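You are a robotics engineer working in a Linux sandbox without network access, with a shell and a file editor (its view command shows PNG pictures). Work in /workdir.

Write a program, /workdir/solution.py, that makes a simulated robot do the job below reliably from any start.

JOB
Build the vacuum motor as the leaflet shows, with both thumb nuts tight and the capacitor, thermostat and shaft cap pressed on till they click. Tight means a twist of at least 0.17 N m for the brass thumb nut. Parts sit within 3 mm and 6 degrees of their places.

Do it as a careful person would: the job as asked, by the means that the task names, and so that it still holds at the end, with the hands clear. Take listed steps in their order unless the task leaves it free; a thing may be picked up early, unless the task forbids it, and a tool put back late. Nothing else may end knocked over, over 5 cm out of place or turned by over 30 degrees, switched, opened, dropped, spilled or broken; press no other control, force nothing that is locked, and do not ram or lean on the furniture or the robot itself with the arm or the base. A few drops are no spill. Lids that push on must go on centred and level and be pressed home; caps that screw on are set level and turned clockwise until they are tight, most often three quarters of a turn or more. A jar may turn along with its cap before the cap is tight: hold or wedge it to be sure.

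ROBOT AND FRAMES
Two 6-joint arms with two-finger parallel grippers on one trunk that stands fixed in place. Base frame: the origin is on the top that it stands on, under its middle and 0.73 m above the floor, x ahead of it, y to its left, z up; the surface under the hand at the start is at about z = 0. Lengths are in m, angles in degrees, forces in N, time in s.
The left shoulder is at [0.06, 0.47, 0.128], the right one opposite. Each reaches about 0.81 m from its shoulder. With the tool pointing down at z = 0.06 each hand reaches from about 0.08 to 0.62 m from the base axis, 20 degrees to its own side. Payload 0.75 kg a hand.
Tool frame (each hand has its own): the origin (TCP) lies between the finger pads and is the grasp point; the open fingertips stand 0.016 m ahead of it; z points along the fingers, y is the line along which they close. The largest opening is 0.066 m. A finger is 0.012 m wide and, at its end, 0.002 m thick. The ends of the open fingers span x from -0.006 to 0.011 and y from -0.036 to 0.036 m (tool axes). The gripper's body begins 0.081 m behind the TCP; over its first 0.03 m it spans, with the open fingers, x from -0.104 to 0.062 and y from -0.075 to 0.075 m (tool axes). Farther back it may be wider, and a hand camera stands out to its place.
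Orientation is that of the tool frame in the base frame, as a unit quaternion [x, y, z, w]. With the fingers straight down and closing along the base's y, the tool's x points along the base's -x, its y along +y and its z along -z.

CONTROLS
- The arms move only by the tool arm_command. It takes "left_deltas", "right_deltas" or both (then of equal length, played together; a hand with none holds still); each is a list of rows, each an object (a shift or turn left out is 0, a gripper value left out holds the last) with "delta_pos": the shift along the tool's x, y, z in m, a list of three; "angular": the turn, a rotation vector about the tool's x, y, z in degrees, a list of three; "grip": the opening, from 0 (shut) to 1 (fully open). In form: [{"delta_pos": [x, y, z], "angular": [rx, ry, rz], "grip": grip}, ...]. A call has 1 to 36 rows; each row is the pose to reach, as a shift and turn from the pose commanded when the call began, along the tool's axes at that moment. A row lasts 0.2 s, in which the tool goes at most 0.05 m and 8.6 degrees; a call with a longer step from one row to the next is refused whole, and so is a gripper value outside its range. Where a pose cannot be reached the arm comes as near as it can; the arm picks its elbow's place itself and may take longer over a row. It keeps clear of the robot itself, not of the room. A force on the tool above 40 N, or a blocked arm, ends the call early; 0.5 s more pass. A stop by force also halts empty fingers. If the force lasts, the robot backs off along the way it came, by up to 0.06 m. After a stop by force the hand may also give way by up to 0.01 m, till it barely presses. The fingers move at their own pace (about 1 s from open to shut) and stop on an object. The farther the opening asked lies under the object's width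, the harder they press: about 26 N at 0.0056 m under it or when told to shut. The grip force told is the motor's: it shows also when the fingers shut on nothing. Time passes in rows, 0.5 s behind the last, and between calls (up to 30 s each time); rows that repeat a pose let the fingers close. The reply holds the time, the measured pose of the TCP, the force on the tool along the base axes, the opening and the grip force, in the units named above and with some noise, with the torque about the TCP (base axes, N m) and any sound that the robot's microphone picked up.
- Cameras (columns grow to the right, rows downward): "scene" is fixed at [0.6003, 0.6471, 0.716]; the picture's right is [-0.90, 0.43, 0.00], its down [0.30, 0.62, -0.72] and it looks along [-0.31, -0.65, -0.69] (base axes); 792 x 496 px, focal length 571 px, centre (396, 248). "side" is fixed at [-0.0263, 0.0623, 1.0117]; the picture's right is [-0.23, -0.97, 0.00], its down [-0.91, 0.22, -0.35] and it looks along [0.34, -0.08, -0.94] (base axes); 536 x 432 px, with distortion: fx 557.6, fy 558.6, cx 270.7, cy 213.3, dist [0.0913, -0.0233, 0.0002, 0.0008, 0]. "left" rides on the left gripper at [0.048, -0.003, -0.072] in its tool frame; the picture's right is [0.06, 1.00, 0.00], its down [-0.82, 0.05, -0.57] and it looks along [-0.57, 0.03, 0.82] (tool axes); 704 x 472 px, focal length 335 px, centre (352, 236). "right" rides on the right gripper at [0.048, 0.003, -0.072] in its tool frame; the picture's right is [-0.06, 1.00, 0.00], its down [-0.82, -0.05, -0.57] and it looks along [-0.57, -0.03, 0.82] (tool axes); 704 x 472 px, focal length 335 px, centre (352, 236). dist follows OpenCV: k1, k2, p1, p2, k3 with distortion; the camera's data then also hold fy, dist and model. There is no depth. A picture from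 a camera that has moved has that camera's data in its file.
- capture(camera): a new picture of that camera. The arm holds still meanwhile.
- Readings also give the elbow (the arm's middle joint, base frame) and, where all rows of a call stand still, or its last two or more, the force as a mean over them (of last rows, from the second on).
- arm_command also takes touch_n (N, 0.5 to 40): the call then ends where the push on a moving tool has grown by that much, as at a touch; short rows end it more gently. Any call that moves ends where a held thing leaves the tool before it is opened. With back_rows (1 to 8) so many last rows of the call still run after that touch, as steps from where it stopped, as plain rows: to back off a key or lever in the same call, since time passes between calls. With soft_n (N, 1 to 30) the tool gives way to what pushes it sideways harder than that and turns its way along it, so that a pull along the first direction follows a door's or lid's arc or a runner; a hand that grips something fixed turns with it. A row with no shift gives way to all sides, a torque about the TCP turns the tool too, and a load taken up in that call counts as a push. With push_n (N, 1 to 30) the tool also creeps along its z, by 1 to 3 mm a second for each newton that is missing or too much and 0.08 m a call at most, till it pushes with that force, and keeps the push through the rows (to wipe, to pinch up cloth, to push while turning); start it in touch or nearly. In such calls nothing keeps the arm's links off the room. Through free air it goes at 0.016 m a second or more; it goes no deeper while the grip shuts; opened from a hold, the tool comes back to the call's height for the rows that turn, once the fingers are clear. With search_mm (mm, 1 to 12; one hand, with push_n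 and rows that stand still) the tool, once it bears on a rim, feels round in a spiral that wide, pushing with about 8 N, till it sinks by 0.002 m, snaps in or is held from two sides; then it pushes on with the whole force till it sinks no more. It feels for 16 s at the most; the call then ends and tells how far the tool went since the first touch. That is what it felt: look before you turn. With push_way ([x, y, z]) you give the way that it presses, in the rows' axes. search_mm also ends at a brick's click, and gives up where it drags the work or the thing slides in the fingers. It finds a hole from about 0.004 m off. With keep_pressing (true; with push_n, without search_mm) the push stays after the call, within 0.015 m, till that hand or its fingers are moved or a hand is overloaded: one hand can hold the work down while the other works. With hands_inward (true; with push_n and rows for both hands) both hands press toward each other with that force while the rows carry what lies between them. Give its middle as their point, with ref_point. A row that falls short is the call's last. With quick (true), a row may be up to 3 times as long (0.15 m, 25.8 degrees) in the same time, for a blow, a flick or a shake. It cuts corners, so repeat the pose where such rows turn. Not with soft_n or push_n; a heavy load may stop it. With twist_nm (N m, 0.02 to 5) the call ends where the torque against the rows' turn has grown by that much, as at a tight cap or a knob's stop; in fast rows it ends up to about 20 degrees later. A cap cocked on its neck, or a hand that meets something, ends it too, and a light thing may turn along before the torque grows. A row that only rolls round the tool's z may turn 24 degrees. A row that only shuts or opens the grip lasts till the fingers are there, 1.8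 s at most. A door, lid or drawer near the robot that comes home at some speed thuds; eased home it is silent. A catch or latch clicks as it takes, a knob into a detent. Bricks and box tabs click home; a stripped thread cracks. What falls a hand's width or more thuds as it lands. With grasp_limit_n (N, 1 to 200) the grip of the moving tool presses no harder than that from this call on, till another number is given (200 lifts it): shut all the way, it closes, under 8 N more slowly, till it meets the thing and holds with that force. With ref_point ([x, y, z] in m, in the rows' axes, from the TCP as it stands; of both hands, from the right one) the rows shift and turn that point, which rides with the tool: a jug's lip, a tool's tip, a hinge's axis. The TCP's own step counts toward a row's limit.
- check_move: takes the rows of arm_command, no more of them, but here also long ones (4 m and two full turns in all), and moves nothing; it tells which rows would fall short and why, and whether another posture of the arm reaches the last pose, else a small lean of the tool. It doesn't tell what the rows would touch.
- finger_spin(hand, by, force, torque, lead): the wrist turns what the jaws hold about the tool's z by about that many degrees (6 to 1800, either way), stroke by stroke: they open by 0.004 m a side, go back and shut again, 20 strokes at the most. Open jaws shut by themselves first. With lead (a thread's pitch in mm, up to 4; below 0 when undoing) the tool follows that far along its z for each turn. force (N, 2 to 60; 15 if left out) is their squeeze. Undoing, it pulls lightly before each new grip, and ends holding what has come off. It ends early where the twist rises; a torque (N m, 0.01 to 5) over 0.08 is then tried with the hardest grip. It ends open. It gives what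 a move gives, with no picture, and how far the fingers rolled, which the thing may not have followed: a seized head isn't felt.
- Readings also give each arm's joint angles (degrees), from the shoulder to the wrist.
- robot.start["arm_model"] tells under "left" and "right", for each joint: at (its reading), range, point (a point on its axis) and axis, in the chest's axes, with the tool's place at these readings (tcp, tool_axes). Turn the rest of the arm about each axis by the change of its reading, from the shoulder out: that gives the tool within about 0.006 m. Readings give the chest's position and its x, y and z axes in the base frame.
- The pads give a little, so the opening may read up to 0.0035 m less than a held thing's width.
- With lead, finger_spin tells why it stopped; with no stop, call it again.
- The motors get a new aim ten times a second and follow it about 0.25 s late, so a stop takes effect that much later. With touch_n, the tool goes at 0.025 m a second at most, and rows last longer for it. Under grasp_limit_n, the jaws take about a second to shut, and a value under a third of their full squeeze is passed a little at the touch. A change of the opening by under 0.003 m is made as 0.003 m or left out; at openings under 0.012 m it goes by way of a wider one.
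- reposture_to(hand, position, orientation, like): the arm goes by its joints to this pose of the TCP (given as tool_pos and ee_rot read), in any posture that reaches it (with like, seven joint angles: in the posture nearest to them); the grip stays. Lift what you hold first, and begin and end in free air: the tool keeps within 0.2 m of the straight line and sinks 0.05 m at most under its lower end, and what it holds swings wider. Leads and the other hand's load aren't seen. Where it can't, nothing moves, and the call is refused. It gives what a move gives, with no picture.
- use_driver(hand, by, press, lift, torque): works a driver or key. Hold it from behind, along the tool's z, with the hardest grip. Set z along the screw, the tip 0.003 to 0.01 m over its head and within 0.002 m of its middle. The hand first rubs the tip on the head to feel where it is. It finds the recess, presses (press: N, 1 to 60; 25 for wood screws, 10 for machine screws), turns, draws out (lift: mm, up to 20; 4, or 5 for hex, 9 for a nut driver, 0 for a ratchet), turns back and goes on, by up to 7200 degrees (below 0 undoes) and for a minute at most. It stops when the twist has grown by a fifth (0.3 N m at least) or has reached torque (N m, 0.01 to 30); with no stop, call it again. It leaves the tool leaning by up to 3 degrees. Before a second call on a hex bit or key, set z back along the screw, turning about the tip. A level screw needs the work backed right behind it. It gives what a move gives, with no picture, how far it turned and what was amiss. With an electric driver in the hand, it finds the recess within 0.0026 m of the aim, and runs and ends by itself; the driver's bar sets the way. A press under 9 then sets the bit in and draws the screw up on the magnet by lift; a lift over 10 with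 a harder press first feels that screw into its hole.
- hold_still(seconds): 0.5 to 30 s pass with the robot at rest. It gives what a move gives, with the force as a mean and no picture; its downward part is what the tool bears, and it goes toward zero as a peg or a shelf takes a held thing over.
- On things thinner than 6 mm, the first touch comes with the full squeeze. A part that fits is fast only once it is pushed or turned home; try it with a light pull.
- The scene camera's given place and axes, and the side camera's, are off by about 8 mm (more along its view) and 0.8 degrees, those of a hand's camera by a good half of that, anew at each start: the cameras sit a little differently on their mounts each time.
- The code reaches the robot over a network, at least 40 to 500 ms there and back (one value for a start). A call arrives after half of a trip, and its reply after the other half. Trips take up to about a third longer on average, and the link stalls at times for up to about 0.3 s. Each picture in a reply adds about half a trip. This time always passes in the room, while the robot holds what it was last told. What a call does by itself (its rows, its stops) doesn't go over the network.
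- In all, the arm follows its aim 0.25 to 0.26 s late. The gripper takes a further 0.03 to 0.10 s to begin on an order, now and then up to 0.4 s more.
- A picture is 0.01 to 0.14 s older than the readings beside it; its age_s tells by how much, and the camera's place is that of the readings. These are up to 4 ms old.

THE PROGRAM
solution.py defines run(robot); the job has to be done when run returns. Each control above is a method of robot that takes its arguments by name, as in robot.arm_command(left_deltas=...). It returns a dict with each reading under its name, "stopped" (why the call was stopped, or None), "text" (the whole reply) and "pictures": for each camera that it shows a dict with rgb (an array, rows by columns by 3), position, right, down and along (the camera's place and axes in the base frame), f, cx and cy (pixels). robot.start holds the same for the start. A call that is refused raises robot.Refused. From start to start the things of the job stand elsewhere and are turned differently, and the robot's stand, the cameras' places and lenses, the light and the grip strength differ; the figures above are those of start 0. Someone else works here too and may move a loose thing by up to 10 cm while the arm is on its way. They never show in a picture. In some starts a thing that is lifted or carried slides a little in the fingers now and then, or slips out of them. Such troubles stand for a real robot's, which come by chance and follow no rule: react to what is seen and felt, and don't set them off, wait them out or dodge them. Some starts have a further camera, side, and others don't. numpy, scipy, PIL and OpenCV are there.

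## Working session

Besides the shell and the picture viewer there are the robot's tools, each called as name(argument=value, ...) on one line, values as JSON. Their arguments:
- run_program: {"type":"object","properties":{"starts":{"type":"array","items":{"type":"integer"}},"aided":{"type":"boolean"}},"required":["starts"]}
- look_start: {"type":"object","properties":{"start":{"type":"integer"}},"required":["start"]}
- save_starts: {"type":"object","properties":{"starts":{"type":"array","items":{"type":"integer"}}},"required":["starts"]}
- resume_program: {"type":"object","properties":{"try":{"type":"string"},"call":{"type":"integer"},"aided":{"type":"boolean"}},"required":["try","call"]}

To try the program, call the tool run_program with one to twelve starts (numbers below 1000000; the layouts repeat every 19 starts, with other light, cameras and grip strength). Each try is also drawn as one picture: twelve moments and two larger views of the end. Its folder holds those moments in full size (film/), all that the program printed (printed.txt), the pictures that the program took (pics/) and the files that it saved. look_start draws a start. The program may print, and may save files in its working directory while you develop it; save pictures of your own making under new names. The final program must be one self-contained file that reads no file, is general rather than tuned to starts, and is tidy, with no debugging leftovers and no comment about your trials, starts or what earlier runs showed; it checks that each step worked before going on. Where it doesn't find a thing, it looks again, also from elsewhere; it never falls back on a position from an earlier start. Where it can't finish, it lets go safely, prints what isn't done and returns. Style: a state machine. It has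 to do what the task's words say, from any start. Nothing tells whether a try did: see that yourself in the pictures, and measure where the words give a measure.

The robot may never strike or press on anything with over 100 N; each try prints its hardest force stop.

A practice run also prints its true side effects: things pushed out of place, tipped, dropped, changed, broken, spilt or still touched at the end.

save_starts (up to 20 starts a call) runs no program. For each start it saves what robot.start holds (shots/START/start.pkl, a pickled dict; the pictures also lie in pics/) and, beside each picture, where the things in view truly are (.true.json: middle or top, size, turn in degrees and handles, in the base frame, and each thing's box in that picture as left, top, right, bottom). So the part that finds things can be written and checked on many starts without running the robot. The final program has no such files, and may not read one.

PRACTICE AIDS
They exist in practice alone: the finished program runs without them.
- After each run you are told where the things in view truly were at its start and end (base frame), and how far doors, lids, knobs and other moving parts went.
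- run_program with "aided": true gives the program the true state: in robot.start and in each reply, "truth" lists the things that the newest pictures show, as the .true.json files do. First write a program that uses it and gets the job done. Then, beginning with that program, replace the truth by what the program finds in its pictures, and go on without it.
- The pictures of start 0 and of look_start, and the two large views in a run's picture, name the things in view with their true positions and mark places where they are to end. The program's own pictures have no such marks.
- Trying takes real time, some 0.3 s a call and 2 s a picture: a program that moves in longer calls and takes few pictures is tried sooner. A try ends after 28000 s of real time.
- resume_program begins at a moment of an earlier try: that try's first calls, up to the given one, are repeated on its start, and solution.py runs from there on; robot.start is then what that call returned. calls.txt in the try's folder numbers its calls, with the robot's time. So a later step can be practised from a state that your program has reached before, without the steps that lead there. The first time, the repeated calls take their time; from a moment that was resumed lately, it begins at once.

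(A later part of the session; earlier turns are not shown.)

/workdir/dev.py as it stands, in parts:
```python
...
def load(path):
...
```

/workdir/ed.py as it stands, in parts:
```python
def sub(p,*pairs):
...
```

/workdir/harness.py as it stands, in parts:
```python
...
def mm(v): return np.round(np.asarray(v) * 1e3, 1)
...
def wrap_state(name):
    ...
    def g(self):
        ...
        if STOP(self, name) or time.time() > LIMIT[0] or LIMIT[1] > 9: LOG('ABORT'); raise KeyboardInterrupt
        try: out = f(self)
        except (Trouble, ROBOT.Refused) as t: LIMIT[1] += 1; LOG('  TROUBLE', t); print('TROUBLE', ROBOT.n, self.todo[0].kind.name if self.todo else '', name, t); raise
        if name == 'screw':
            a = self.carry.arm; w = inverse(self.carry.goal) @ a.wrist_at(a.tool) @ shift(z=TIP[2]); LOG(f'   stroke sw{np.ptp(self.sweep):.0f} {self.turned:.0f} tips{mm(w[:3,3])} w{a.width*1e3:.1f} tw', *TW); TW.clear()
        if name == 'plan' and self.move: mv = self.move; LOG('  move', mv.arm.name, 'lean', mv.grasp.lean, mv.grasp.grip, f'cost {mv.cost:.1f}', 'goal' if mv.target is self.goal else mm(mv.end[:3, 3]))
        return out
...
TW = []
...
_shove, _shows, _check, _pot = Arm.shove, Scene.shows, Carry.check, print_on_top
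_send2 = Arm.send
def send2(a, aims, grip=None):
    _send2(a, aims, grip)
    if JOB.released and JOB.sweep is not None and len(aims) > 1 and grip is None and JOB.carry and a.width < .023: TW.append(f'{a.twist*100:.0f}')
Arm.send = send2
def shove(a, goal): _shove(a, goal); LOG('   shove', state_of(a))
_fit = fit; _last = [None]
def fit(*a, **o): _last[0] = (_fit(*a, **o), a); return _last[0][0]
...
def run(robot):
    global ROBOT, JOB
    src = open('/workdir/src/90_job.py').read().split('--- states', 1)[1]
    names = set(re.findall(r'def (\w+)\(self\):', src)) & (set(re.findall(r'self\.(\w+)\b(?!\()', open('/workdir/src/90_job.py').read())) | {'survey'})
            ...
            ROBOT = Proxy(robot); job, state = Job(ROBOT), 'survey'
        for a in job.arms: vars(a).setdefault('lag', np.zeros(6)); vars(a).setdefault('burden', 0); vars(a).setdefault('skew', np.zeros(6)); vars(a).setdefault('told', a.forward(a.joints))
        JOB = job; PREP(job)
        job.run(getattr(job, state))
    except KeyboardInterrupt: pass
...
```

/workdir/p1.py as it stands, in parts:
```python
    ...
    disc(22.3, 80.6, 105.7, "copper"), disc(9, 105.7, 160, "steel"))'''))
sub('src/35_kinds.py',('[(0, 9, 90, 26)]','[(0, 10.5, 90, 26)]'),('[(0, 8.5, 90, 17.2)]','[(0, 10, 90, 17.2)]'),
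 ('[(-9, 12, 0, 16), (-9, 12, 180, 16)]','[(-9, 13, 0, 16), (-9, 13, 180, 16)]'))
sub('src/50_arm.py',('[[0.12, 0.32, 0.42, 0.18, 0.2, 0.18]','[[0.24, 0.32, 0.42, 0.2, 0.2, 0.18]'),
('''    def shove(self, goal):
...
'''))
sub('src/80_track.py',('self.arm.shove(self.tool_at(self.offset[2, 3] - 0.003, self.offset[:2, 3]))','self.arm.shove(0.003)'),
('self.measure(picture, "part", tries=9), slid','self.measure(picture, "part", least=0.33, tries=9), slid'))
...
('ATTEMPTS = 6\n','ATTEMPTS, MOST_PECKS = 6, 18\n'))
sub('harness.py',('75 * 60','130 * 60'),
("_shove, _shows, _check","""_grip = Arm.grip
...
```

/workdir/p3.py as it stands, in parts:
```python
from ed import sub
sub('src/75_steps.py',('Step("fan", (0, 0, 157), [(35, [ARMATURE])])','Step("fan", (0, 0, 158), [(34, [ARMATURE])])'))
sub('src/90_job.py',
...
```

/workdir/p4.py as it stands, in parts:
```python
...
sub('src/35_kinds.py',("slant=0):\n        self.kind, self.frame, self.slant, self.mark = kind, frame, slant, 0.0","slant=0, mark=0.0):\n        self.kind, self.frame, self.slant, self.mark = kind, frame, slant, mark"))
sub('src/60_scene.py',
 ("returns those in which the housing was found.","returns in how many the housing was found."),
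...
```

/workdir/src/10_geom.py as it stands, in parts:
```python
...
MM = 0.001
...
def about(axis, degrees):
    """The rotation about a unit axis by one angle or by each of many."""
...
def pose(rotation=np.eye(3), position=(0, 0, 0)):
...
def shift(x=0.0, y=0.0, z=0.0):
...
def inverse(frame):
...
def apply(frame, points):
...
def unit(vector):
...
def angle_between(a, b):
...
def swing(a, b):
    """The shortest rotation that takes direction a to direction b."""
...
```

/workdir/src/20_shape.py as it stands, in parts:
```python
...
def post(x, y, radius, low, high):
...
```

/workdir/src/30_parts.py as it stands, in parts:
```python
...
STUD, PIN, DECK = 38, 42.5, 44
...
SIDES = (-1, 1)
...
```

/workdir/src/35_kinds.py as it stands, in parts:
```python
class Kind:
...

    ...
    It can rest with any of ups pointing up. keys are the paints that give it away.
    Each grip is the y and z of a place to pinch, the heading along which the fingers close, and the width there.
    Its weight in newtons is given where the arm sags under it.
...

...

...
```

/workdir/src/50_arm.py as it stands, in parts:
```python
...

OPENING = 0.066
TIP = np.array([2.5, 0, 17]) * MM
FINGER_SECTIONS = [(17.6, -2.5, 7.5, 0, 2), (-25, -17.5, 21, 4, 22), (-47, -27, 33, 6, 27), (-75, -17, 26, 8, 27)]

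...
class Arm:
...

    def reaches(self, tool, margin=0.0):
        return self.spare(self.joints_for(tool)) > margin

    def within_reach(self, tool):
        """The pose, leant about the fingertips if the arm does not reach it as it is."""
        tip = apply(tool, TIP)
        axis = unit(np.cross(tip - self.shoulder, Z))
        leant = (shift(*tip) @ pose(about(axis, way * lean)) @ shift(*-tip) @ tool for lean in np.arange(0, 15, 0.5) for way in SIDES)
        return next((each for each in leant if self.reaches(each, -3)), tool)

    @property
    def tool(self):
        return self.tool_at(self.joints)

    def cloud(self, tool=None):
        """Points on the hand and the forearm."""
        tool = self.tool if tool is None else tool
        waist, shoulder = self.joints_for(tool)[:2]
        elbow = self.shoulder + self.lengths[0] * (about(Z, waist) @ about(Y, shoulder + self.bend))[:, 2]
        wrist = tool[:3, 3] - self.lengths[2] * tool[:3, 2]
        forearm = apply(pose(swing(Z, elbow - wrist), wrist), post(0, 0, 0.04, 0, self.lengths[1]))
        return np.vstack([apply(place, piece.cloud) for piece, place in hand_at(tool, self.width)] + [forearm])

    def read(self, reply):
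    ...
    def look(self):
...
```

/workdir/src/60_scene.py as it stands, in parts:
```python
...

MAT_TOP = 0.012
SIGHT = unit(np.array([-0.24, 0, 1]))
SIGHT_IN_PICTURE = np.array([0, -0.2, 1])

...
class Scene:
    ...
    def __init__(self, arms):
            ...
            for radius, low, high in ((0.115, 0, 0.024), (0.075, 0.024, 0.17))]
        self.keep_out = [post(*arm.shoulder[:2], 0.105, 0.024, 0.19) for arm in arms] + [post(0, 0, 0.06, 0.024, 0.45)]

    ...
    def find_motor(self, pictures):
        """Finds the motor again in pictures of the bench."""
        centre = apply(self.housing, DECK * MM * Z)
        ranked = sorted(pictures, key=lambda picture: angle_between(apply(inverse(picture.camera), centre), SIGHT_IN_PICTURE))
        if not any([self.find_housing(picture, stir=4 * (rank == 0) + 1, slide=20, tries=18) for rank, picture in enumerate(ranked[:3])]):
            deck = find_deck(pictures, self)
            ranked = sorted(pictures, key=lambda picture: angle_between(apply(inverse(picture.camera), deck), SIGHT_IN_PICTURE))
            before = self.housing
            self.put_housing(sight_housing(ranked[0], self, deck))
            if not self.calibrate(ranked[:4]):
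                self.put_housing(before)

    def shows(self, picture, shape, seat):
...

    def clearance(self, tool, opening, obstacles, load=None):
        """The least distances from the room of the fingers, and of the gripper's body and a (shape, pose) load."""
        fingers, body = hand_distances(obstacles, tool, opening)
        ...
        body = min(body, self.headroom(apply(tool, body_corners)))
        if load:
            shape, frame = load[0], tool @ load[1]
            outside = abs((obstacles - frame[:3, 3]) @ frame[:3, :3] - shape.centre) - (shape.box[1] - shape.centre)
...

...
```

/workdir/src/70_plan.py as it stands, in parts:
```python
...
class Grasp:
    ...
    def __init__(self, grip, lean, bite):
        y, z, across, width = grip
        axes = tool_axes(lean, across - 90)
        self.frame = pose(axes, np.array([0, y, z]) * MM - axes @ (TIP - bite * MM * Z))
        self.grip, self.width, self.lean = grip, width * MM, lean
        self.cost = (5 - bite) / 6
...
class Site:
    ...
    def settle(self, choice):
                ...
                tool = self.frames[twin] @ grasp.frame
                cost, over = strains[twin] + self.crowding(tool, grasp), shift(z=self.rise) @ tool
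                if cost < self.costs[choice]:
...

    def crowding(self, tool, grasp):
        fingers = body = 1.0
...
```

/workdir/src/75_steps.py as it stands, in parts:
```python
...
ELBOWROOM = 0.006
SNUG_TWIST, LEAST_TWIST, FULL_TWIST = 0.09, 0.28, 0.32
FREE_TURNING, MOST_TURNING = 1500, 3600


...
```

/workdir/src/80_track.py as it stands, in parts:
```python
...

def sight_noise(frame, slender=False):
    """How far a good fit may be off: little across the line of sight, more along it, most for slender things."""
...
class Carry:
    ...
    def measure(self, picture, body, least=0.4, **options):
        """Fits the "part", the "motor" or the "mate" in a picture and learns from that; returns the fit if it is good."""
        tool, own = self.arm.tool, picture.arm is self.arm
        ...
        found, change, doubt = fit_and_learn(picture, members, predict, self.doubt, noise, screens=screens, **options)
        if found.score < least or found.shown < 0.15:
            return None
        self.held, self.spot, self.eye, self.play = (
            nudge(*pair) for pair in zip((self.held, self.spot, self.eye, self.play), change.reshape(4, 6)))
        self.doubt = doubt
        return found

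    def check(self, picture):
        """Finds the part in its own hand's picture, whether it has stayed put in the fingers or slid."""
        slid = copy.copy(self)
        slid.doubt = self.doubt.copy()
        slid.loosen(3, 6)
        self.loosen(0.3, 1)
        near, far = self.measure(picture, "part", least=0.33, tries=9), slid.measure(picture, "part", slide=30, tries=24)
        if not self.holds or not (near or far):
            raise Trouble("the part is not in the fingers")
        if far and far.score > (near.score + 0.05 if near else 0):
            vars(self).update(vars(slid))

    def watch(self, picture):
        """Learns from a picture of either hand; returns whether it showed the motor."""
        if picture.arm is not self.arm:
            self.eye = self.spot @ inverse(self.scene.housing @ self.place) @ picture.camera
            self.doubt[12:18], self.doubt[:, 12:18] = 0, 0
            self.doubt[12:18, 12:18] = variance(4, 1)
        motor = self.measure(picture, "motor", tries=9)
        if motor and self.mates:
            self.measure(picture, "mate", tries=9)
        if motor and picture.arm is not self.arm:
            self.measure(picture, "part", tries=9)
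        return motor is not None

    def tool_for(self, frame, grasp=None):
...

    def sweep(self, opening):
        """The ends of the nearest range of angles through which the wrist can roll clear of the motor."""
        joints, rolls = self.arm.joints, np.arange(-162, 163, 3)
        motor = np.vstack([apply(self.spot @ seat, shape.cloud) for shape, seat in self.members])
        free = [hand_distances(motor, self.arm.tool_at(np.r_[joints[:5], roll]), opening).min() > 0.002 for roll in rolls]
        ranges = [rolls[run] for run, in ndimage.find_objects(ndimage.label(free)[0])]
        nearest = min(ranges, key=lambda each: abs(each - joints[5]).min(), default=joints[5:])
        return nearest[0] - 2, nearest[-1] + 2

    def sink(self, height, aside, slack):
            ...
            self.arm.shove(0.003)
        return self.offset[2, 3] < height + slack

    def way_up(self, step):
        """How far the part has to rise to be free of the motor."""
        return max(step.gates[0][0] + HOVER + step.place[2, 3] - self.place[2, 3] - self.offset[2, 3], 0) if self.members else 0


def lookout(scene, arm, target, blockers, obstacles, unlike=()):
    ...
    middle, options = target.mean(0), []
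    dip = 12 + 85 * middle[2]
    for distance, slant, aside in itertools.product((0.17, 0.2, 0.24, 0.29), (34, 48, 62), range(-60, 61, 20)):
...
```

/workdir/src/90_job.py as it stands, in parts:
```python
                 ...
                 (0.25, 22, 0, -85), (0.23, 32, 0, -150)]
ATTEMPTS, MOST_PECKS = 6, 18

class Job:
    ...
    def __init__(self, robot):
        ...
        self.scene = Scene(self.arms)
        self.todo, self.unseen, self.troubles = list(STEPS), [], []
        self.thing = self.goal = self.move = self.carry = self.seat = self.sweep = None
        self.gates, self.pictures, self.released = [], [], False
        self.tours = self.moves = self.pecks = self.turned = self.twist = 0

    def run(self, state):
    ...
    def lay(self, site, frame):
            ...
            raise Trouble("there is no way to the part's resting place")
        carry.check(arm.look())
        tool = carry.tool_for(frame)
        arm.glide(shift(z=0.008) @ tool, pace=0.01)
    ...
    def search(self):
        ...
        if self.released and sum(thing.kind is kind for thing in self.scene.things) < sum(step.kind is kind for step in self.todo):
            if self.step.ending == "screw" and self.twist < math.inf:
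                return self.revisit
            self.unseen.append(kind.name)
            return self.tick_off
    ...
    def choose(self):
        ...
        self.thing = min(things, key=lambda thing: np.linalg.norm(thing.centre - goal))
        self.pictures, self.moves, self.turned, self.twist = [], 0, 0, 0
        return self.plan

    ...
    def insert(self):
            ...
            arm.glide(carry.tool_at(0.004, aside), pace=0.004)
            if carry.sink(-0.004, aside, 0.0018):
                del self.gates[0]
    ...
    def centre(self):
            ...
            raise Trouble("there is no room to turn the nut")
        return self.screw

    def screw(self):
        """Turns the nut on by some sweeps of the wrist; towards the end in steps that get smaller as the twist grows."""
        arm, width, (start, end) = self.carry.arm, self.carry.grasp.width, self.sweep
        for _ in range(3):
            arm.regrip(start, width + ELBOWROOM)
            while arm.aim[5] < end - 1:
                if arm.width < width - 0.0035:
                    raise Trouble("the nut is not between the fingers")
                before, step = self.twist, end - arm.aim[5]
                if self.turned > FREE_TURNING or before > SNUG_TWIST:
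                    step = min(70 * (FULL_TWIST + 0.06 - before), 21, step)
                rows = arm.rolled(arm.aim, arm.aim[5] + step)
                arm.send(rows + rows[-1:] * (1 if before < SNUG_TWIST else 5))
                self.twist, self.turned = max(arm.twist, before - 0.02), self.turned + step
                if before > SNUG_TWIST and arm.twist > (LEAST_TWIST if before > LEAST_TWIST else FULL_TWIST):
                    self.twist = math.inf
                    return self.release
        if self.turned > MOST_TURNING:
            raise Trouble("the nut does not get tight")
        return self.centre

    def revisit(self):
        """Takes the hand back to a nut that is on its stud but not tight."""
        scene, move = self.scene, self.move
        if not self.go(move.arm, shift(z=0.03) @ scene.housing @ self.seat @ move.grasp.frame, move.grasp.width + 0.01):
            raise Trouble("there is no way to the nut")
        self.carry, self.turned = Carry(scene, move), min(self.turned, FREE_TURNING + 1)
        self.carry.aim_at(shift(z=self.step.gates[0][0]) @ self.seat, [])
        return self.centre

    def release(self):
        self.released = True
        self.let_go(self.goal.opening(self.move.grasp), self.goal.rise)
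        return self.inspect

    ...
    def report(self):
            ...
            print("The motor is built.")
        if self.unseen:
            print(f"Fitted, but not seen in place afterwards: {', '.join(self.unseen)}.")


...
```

View /workdir/v/a.png

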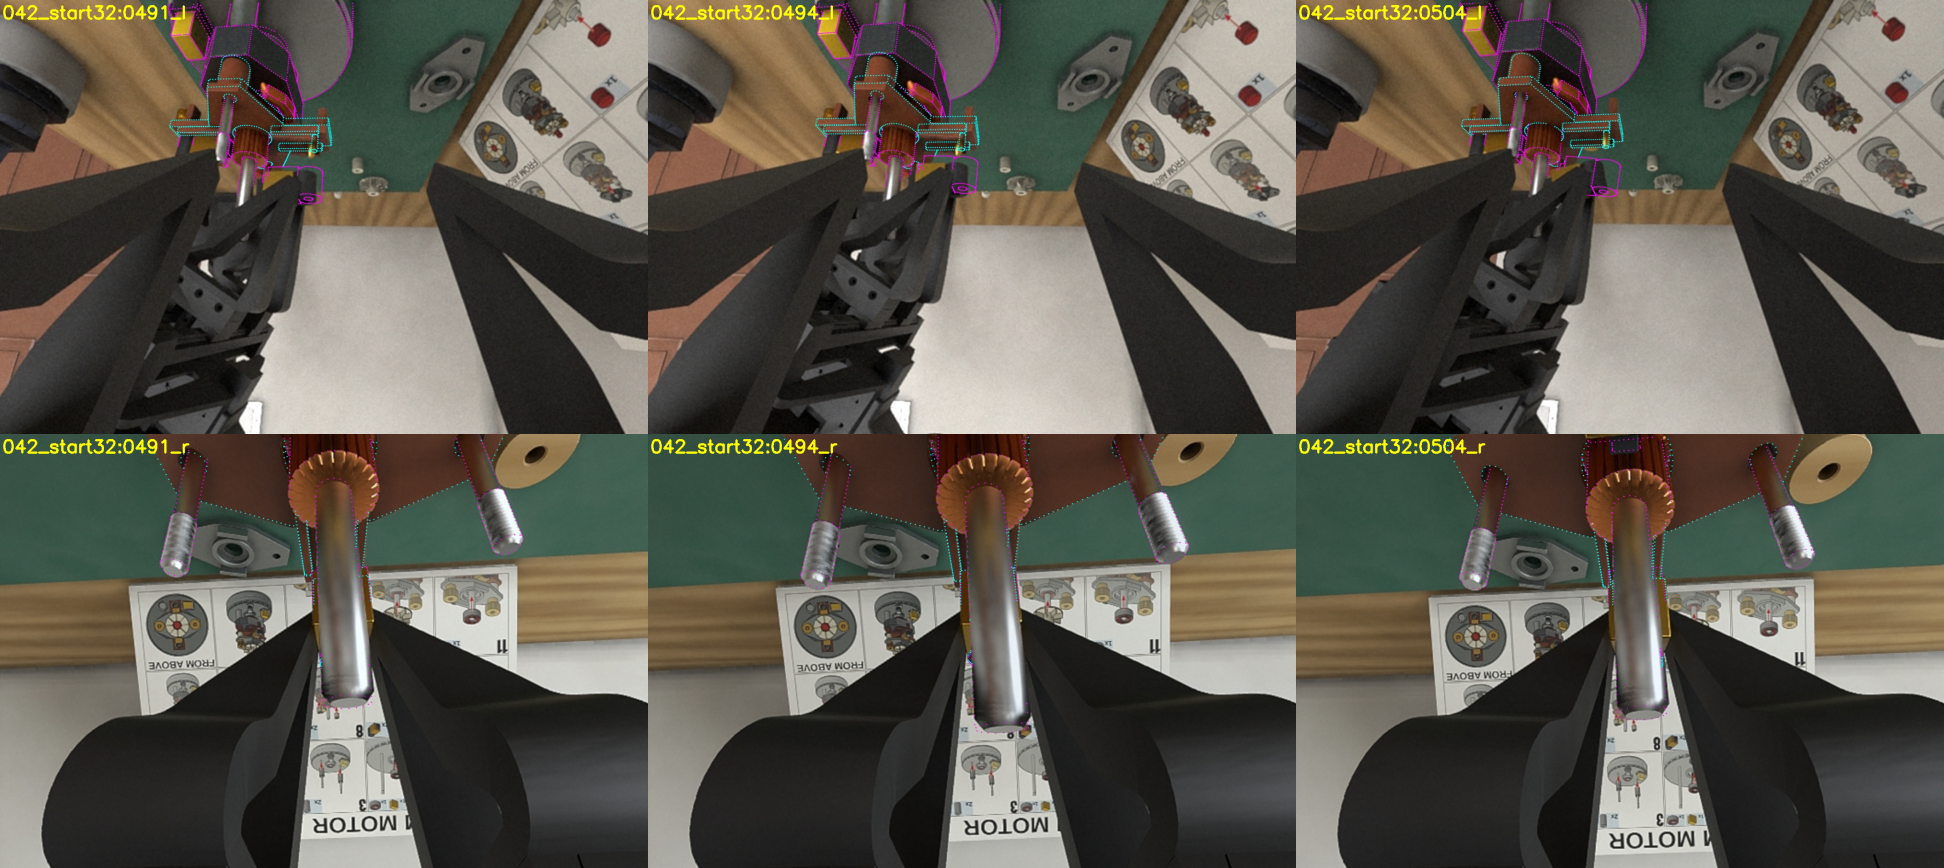

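```bash
cd /workdir && cp -r src src_bak_043 && cat > p5.py <<'E'
from ed import sub
sub('src/50_arm.py',
('''        """The pose, leant about the fingertips if the arm does not reach it as it is."""
        tip = apply(tool, TIP)
        axis = unit(np.cross(tip - self.shoulder, Z))
        leant = (shift(*tip) @ pose(about(axis, way * lean)) @ shift(*-tip) @ tool for lean in np.arange(0, 15, 0.5) for way in SIDES)
        return next((each for each in leant if self.reaches(each, -3)), tool)
''','''        """The pose, leant a little about the fingertips if that keeps the arm away from its limits."""
        tip, leans = apply(tool, TIP), np.linspace(-15, 15, 61)
        tools = shift(*tip) @ pose(about(unit(np.cross(tip - self.shoulder, Z)), leans)) @ shift(*-tip) @ tool
        return tools[np.argmin(abs(leans) + 70 / np.maximum(self.spare(self.joints_for(tools)) + 6, 0.01))]
'''),
('''    def reaches(self, tool, margin=0.0):
        return self.spare(self.joints_for(tool)) > margin
''','''    def reaches(self, tool):
        return self.spare(self.joints_for(tool)) > 0
'''),
('''    def cloud(self, tool=None):
        """Points on the hand and the forearm."""
        tool = self.tool if tool is None else tool
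        waist, shoulder = self.joints_for(tool)[:2]
        elbow = self.shoulder + self.lengths[0] * (about(Z, waist) @ about(Y, shoulder + self.bend))[:, 2]
        wrist = tool[:3, 3] - self.lengths[2] * tool[:3, 2]
        forearm = apply(pose(swing(Z, elbow - wrist), wrist), post(0, 0, 0.04, 0, self.lengths[1]))
        return np.vstack([apply(place, piece.cloud) for piece, place in hand_at(tool, self.width)] + [forearm])
''','''    def forearm(self, tool):
        """For a tool pose, the wrist's place and the direction from it to the elbow."""
        upper, fore, hand = self.lengths
        wrist = tool[:3, 3] - hand * tool[:3, 2]
        back, reach = unit(self.shoulder - wrist), np.linalg.norm(self.shoulder - wrist)
        cosine = min((fore ** 2 + reach ** 2 - upper ** 2) / (2 * fore * reach), 1)
        return wrist, cosine * back + math.sqrt(1 - cosine ** 2) * unit(Z - back[2] * back)

    def forearm_distance(self, tool, points):
        wrist, way = self.forearm(tool)
        along = np.clip((points - wrist) @ way, 0, self.lengths[1])
        return np.linalg.norm(points - wrist - along[:, None] * way, axis=1).min() - FOREARM_RADIUS

    def cloud(self, tool=None):
        """Points on the hand and the forearm."""
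        tool = self.tool if tool is None else tool
        wrist, way = self.forearm(tool)
        forearm = apply(pose(swing(Z, way), wrist), post(0, 0, FOREARM_RADIUS, 0, self.lengths[1]))
        return np.vstack([apply(place, piece.cloud) for piece, place in hand_at(tool, self.width)] + [forearm])
'''),
('OPENING = 0.066\n','OPENING = 0.066\nFOREARM_RADIUS = 0.04\n'),
('''    @property
    def twist(self):
        """The torque against a clockwise turn, with the wrist's own friction in it."""
        return -self.tool[:3, 2] @ self.reply[f"{self.name}_moment"]
''','''    def wring(self, roll):
        """Rolls clockwise to an angle; returns the torque against that, with the wrist's own friction in it."""
        rows = self.rolled(self.aim, roll)
        self.send(rows + rows[-1:])
        return -self.tool[:3, 2] @ self.reply[f"{self.name}_moment"]
'''))

sub('src/60_scene.py',
('MAT_TOP = 0.012\n','MAT_TOP = 0.012\nMOTOR_PEAKS = np.array([(-STUD, 0, 160), (0, 0, 194), (STUD, 0, 160)]) * MM\n'),
('0.105, 0.024, 0.19','0.112, 0.024, 0.19'),
('''        """Finds the motor again in pictures of the bench."""
        centre = apply(self.housing, DECK * MM * Z)
        ranked = sorted(pictures, key=lambda picture: angle_between(apply(inverse(picture.camera), centre), SIGHT_IN_PICTURE))
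        if not any([self.find_housing(picture, stir=4 * (rank == 0) + 1, slide=20, tries=18) for rank, picture in enumerate(ranked[:3])]):
            deck = find_deck(pictures, self)
            ranked = sorted(pictures, key=lambda picture: angle_between(apply(inverse(picture.camera), deck), SIGHT_IN_PICTURE))
            before = self.housing
            self.put_housing(sight_housing(ranked[0], self, deck))
            if not self.calibrate(ranked[:4]):
                self.put_housing(before)
''','''        """Finds the motor again in pictures of the bench: where it stood, or else pushed and turned."""
        def facing(place):
            return sorted(pictures, key=lambda picture: angle_between(apply(inverse(picture.camera), place), SIGHT_IN_PICTURE))

        before, centre, trials = self.housing, apply(self.housing, DECK * MM * Z), []
        if any([self.find_housing(picture, stir, slide=20, tries=18) for stir, picture in zip((5, 1, 1), facing(centre))]):
            return
        for place, yaw in itertools.product((centre, find_deck(pictures, self)), range(-64, 65, 8)):
            picture = facing(place)[0]
            to_camera, frame = inverse(picture.camera), pose(about(Z, yaw) @ before[:3, :3], (*place[:2], MAT_TOP))
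            found = fit(picture, self.built, to_camera @ frame, certainty(10, (1, 1, 4), to_camera[:3, :3]), slide=60, tries=3)
            trials.append((found.score * min(found.shown, 0.5), picture.camera @ found.frame))
        self.put_housing(max(trials, key=lambda trial: trial[0])[1], (10, 10, 4))
        if not self.calibrate(facing(apply(self.housing, DECK * MM * Z))[:4]):
            self.put_housing(before)
'''),
('''    def clearance(self, tool, opening, obstacles, load=None):
        """The least distances from the room of the fingers, and of the gripper's body and a (shape, pose) load."""''',
'''    def clearance(self, arm, tool, opening, obstacles, load=None):
        """The least distances from the room of the fingers, and of the gripper's body, the forearm and a (shape, pose) load."""'''),
('''        if load:
            shape, frame''','''        if self.housing is not None:
            body = min(body, arm.forearm_distance(tool, apply(self.housing, MOTOR_PEAKS)))
        if load:
            shape, frame'''))
import re
for f in ('60_scene','70_plan','80_track','90_job'):
    s=open(f'src/{f}.py').read();s=re.sub(r'\.clearance\(',r'.clearance(arm, ',s);open(f'src/{f}.py','w').write(s)

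sub('src/70_plan.py',
('''        y, z, across, width = grip
        axes = tool_axes(lean, across - 90)
''','''        y, z, closing, width = grip
        axes = swing(Y, closing) @ tool_axes(lean, 0)
'''),
('self.grip, self.width, self.lean = grip, width * MM, lean','self.width, self.lean = width * MM, lean'),
('self.crowding(tool, grasp)','self.crowding(arm, tool, grasp)'),
('def crowding(self, tool, grasp)','def crowding(self, arm, tool, grasp)'))
s=open('src/35_kinds.py').read()
s=re.sub(r'\((-?[\d.]+), ([\d.]+), (0|90|180), ([\d.]+)\)',lambda k:f"({k[1]}, {k[2]}, { {'0':'X','90':'Y','180':'-X'}[k[3]] }, {k[4]})",s)
s=s.replace('(0, 19, X, 20)]','(0, 19, X, 20), (0, 12, Z, 24), (0, 12, -Z, 24)]').replace('the heading along which the fingers close','the axis along which the fingers close')
open('src/35_kinds.py','w').write(s)

sub('src/75_steps.py',
('''SNUG_TWIST, LEAST_TWIST, FULL_TWIST = 0.09, 0.28, 0.32
FREE_TURNING, MOST_TURNING = 1500, 3600
''','''FREE_TURNING, MOST_TURNING = 1600, 4000
# Twists as the wrist reads them, some 0.04 N m over what the nut gets. Each further tug at a snug nut asks for less.
SNUG_TWIST, TIGHT_TWISTS = 0.12, (0.31, 0.27, 0.24, 0.22, 0.21)
'''))

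sub('src/80_track.py',
('''    def check(self, picture):
        """Finds the part in its own hand's picture, whether it has stayed put in the fingers or slid."""
        slid = copy.copy(self)
        slid.doubt = self.doubt.copy()
        slid.loosen(3, 6)
        self.loosen(0.3, 1)
        near, far = self.measure(picture, "part", least=0.33, tries=9), slid.measure(picture, "part", slide=30, tries=24)
        if not self.holds or not (near or far):
            raise Trouble("the part is not in the fingers")
        if far and far.score > (near.score + 0.05 if near else 0):
            vars(self).update(vars(slid))

    def watch(self, picture):
        """Learns from a picture of either hand; returns whether it showed the motor."""
        if picture.arm is not self.arm:
            self.eye = self.spot @ inverse(self.scene.housing @ self.place) @ picture.camera
            self.doubt[12:18], self.doubt[:, 12:18] = 0, 0
            self.doubt[12:18, 12:18] = variance(4, 1)
        motor = self.measure(picture, "motor", tries=9)
        if motor and self.mates:
            self.measure(picture, "mate", tries=9)
        if motor and picture.arm is not self.arm:
            self.measure(picture, "part", tries=9)
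        return motor is not None
''','''    def guess(self):
        """A copy in which to try another account of a picture."""
        other = copy.copy(self)
        other.doubt = self.doubt.copy()
        return other

    def check(self, picture):
        """Finds the part in its own hand's picture, whether it has stayed put in the fingers or slid down."""
        if not self.holds:
            raise Trouble("the part is not in the fingers")
        to_camera = inverse(self.arm.tool @ self.arm.mount)
        motor = [(shape, to_camera @ self.spot @ seat) for shape, seat in self.members]
        if hidden(apply(to_camera @ self.part, self.kind.shape.cloud[::9]), motor).mean() > 0.5:
            return self.loosen(0.7, 1.5)
        before = self.guess()
        self.loosen(0.3, 1)
        best = self.measure(picture, "part", least=0.33, tries=9)
        for drop in (0, 0.005, 0.01):
            if drop == 0 or best < SURE_FIT:
                slid = before.guess()
                slid.loosen(3, 6)
                slid.held = shift(*-drop * self.arm.tool[2, :3]) @ slid.held
                score = slid.measure(picture, "part", slide=30, tries=24)
                if score > best + 0.05:
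                    best, self.__dict__ = score, vars(slid)
        if not best:
            raise Trouble("the part is not in the fingers")

    def observe(self, picture, spread, slide=0, **options):
        """The scores of the motor and, in the other hand's picture, the part. spread is how unsure that camera's place is."""
        own = picture.arm is self.arm
        if not own:
            self.eye = self.spot @ inverse(self.scene.housing @ self.place) @ picture.camera
            self.doubt[12:18], self.doubt[:, 12:18] = 0, 0
            self.doubt[12:18, 12:18] = variance(spread, spread / 4)
        motor = self.measure(picture, "motor", slide=slide, **options)
        if motor and self.mates:
            self.measure(picture, "mate", tries=9)
        return [motor] if own else [motor, motor and self.measure(picture, "part", slide=slide / 2, **options)]

    def watch(self, picture):
        """Learns from a picture of either hand, seeking farther if things are not where expected; returns whether it showed the motor."""
        lost = self.guess()
        scores = self.observe(picture, 4, tries=9)
        if min(scores) < SURE_FIT:
            lost.drift(7)
            others = lost.observe(picture, 8, slide=45, least=0.48, tries=27)
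            if sum(others) > sum(scores) + 0.06:
                scores, self.__dict__ = others, vars(lost)
        return scores[0] > 0
'''),
('''returns the fit if it is good."""''','''returns the score, or 0 for a poor fit."""'''),
('''        if found.score < least or found.shown < 0.15:
            return None''','''        if found.score < least or found.shown < 0.15:
            return 0'''),
('''        self.doubt = doubt
        return found
''','''        self.doubt = doubt
        return found.score
'''),
('def sight_noise(','SURE_FIT = 0.56\n\n\ndef sight_noise('),
('''    def sweep(self, opening):
        """The ends of the nearest range of angles through which the wrist can roll clear of the motor."""
        joints, rolls = self.arm.joints, np.arange(-162, 163, 3)
        motor = np.vstack([apply(self.spot @ seat, shape.cloud) for shape, seat in self.members])
        free = [hand_distances(motor, self.arm.tool_at(np.r_[joints[:5], roll]), opening).min() > 0.002 for roll in rolls]
        ranges = [rolls[run] for run, in ndimage.find_objects(ndimage.label(free)[0])]
        nearest = min(ranges, key=lambda each: abs(each - joints[5]).min(), default=joints[5:])
        return nearest[0] - 2, nearest[-1] + 2
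''','''    def room(self, tools, opening):
        """How far the hand stays from the motor at each of some poses."""
        motor = np.vstack([apply(self.spot @ seat, shape.cloud) for shape, seat in self.members])
        return np.array([hand_distances(motor, tool, opening).min() for tool in tools])

    def sweep(self, opening):
        """The ends of the nearest range of angles through which the wrist can roll well clear of the motor."""
        joints, rolls = self.arm.joints, np.arange(-162, 163, 3)
        room = self.room([self.arm.tool_at(np.r_[joints[:5], roll]) for roll in rolls], opening)
        free = room > np.clip(0.6 * room.max(), 0.002, 0.0045)
        ranges = [rolls[run] for run, in ndimage.find_objects(ndimage.label(free)[0])]
        return min(ranges, key=lambda each: abs(each - joints[5]).min(), default=joints[5:])[[0, -1]]

    def take_nut(self, roll):
        """Lets go of a nut and grips it again with the wrist rolled to an angle."""
        self.arm.regrip(roll, self.grasp.width + ELBOWROOM)
        if self.arm.width < self.grasp.width - 0.0035:
            raise Trouble("the nut is not between the fingers")
'''),
('''        return self.offset[2, 3] < height + slack
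''','''        return self.offset[2, 3] < height + slack

    @property
    def bottomed(self):
        """Whether the part is through its gate and the fingers, resting on the motor, can take it no deeper."""
        return self.offset[2, 3] < -0.0012 and self.room([self.arm.tool], self.grasp.width)[0] < 0.001
'''),
('dip = 12 + 85 * middle[2]','dip = 12 + 120 * middle[2]'))

s=open('src/90_job.py').read()
a=s.index('    def screw(self):');b=s.index('    def revisit(self):')
s=s[:a]+'''    def screw(self):
        """Runs the nut down by some sweeps of the wrist; towards the end in short steps, to feel when it is snug."""
        start, end = self.sweep
        if self.turned > MOST_TURNING:
            raise Trouble("the nut does not get tight")
        for _ in range(3):
            self.carry.take_nut(start)
            count = math.ceil((end - start) / 14) if self.turned > FREE_TURNING else 1
            for roll in np.linspace(start, end, count + 1)[1:]:
                self.turned += (end - start) / count
                self.snug = self.carry.arm.wring(roll) > SNUG_TWIST
                if self.snug:
                    return self.centre
        return self.centre

    def tighten(self):
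        """Tugs at the snug nut in small steps, till the twist is full or the pads have slid over a rib of its knurl."""
        start, twists = self.sweep.mean() - 18, [0]
        self.carry.take_nut(start)
        for roll in start + np.arange(3, 37, 3):
            twists.append(self.carry.arm.wring(roll))
            if np.mean(twists[-2:]) > TIGHT_TWISTS[self.tugs]:
                self.tight = True
                return self.release
        self.turned += 36
        self.snug = np.convolve(twists, [0.5, 0.5]).max() > SNUG_TWIST
        self.tugs += int(self.snug)
        if self.tugs < len(TIGHT_TWISTS):
            return self.centre
        self.doubts.append("a thumb nut is as tight as the fingers can turn it, which may be too little")
        self.tight = True
        return self.release

'''+s[b:]
open('src/90_job.py','w').write(s)
sub('src/90_job.py',
('ATTEMPTS, MOST_PECKS = 6, 18','ATTEMPTS, MOST_PECKS = 10, 18'),
('self.todo, self.unseen, self.troubles','self.todo, self.doubts, self.troubles'),
('''        self.gates, self.pictures, self.released = [], [], False
        self.tours = self.moves = self.pecks = self.turned = self.twist = 0
''','''        self.gates, self.pictures = [], []
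        self.released = self.snug = self.tight = False
        self.tours = self.moves = self.pecks = self.turned = self.tugs = 0
'''),
('''        carry.check(arm.look())
        tool = carry.tool_for(frame)''','''        with contextlib.suppress(Trouble):
            carry.check(arm.look())
        tool = carry.tool_for(frame)'''),
('and self.twist < math.inf:','and not self.tight:'),
('self.unseen.append(kind.name)','self.doubts.append(f"the {kind.name} was fitted, but not seen in its place afterwards")'),
('''        self.pictures, self.moves, self.turned, self.twist = [], 0, 0, 0
''','''        self.pictures, self.moves, self.turned, self.tugs, self.snug, self.tight = [], 0, 0, 0, False, False
'''),
('if carry.sink(-0.004, aside, 0.0018):','if carry.sink(-0.004, aside, 0.0018) or carry.bottomed:'),
('''        return self.screw

    def screw''','''        return self.tighten if self.snug else self.screw

    def screw'''),
('''        if self.unseen:
            print(f"Fitted, but not seen in place afterwards: {', '.join(self.unseen)}.")
''','''        for doubt in self.doubts:
            print(f"Not confirmed: {doubt}.")
'''))
sub('harness.py',
("if name == 'screw':","if name in ('screw', 'tighten'):"),
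("mv.grasp.lean, mv.grasp.grip,","mv.grasp.lean, mm(mv.grasp.width),"),
('''_send2 = Arm.send
def send2(a, aims, grip=None):
    _send2(a, aims, grip)
    if JOB.released and JOB.sweep is not None and len(aims) > 1 and grip is None and JOB.carry and a.width < .023: TW.append(f'{a.twist*100:.0f}')
Arm.send = send2
''','''_wring = Arm.wring
def wring(a, roll):
    out = _wring(a, roll); TW.append(f'{out*100:.0f}'); return out
Arm.wring = wring
'''),
('LIMIT[1] > 9','LIMIT[1] > 12'),
("vars(a).setdefault('told', a.forward(a.joints))\n        JOB = job;","vars(a).setdefault('told', a.forward(a.joints))\n        for k, v in dict(doubts=[], snug=False, tight=False, tugs=0).items(): vars(job).setdefault(k, v)\n        JOB = job;"))
E
python3 p5.py && echo 'def PREP(job): pass' > exp.py && ./build.sh harness.py exp.py && tail -15 src/35_kinds.py | cut -c1-150; grep -n "\.grip\b[^(]" *.py src/*.py | grep -v "^solution\|^t[0-9]\|^p[0-9]" | cut -c1-160; cat ff.sh
```

```text
2530 solution.py
KINDS = {kind.name: kind for kind in (
    Kind("thermostat", 1, THERMOSTAT, ("black", "steel"), (Z, -Z, X), [(0, 18, Y, 15.6)]),
    Kind("capacitor", 1, CAPACITOR, ("yellow",), (Z, X, Y), [(0, 19, Y, 12.5), (0, 19, X, 20), (0, 12, Z, 24), (0, 12, -Z, 24)], 180),
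    Kind("bearing", 2, BEARING, ("red", "steel"), (Z, X), [(0, 10.5, Y, 26)], 0, True),
    Kind("steel spacer", 2, SPACER, ("steel",), (Z, X), [(0, 23, Y, 16)], 0, True),
    Kind("field coil", 1, COIL, ("copper",), (Z, Y), [(0, 22, Y, 55.4)], 180, True, 2.5),
    Kind("armature", 1, ARMATURE, ("copper",), (X,), [(0, 91, Y, 22.3), (0, 55, Y, 35.6)], weight=2.5),
    Kind("brush plate", 1, PLATE, ("brown",), (Z, -Z), [(33, 23, X, 24.2), (33, 23, -X, 24.2)], 180),
    Kind("brush", 2, BRUSH, ("brass",), (Z, X), [(-9, 13, X, 16), (-9, 13, -X, 16)], 360, True),
    Kind("nylon spacer", 2, NYLON, ("white",), (Z, X), [(0, 12, Y, 16)], 0, True),
    Kind("end bracket", 1, BRACKET, ("grey",), (Z, -Z), [(0, 9, Y, 53.4)], 180),
    Kind("thumb nut", 2, NUT, ("brass",), (Z, -Z, X), [(0, 17, Y, 22)]),
    Kind("fan", 1, FAN, ("white",), (Z, -Z), [(0, 20.5, Y, 19.2)], 45),
    Kind("shaft cap", 1, CAP, ("red",), (Z, -Z, X), [(0, 10, Y, 17.2)]),
    Kind("stand", 1, STAND, ("wood",), (Z,), []))}
harness.py:107:Arm.grip = grip
why.py:24:            rows.append((best[0],f'lean {g.lean} grip{g.grip} c{g.cost:.1f} strain {S[i,best[2]]:.1f} clear {m.mm(best[1])} z{best[3][:3,2].round(2)} 
#!/bin/bash
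# ff.sh seed runs...
s=$1; shift; printf '%s\n' "$@" | OMP_NUM_THREADS=1 timeout 570 xargs -P2 -n1 python3 fake.py $s 2>&1 | sed 's/| thermos/|T/g;s/| capacit/|C/g;s/| bearing/|B/g;s/| steel s/|S/g;s/| field c/|F/g;s/| armatur/|A/g;s/| brush p/|P/g;s/| brush/|b/g;s/| nylon s/|n/g;s/| end bra/|E/g;s/| thumb n/|N/g;s/| fan/|f/g;s/| shaft c/|c/g'
```

```bash
cd /workdir; ls; wc -l src/*; cat build.sh; cat ff.sh; cat exp.py
```

```text
__pycache__
an1.py
build.sh
cal1.pkl
col.pkl
crop.py
dbg
dbg.py
dev.py
ed.py
exp.py
fake.py
ff.sh
fric.pkl
harness.py
kin.py
lg.sh
meas.py
mfit.py
mon.txt
mont.py
obs.pkl
off.py
p1.py
p2.py
p3.py
p4.py
p5.py
pics
plot.py
resume.txt
runs
shots
sm.sh
solution.py
src
src_bak_028
src_bak_030
src_bak_032
src_bak_036
src_bak_041
src_bak_043
start0
t1.py
t10.py
t11.py
t12.py
t13.py
t14.py
t15.py
t16.py
t17.py
t18.py
t19.py
t2.py
t20.py
t21.py
t22.py
t23.py
t24.py
t25.py
t26.py
t27.py
t28.py
t29.py
t3.py
t30.py
t31.py
t32.py
t33.py
t34.py
t35.py
t4.py
t40.py
t41.py
t42.py
t43.py
t44.py
t45.py
t46.py
t47.py
t48.py
t49.py
t5.py
t50.py
t51.py
t52.py
t53.py
t54.py
t6.py
t60.py
t61.py
t62.py
t63.py
t64.py
t65.py
t66.py
t67.py
t68.py
t69.py
t7.py
t70.py
t8.py
t9.py
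v
why.py
    90 src/10_geom.py
   226 src/20_shape.py
    66 src/30_parts.py
    68 src/35_kinds.py
   219 src/40_see.py
   319 src/50_arm.py
   209 src/60_scene.py
   327 src/65_spot.py
   155 src/70_plan.py
    44 src/75_steps.py
   209 src/80_track.py
   450 src/90_job.py
  2382 total
#!/bin/bash
# build.sh [extra files]: concatenates src and extras into solution.py
cd /workdir; cat src/*.py "$@" > solution.py; python3 -m py_compile solution.py && wc -l solution.py
#!/bin/bash
# ff.sh seed runs...
s=$1; shift; printf '%s\n' "$@" | OMP_NUM_THREADS=1 timeout 570 xargs -P2 -n1 python3 fake.py $s 2>&1 | sed 's/| thermos/|T/g;s/| capacit/|C/g;s/| bearing/|B/g;s/| steel s/|S/g;s/| field c/|F/g;s/| armatur/|A/g;s/| brush p/|P/g;s/| brush/|b/g;s/| nylon s/|n/g;s/| end bra/|E/g;s/| thumb n/|N/g;s/| fan/|f/g;s/| shaft c/|c/g'
def PREP(job): pass
```

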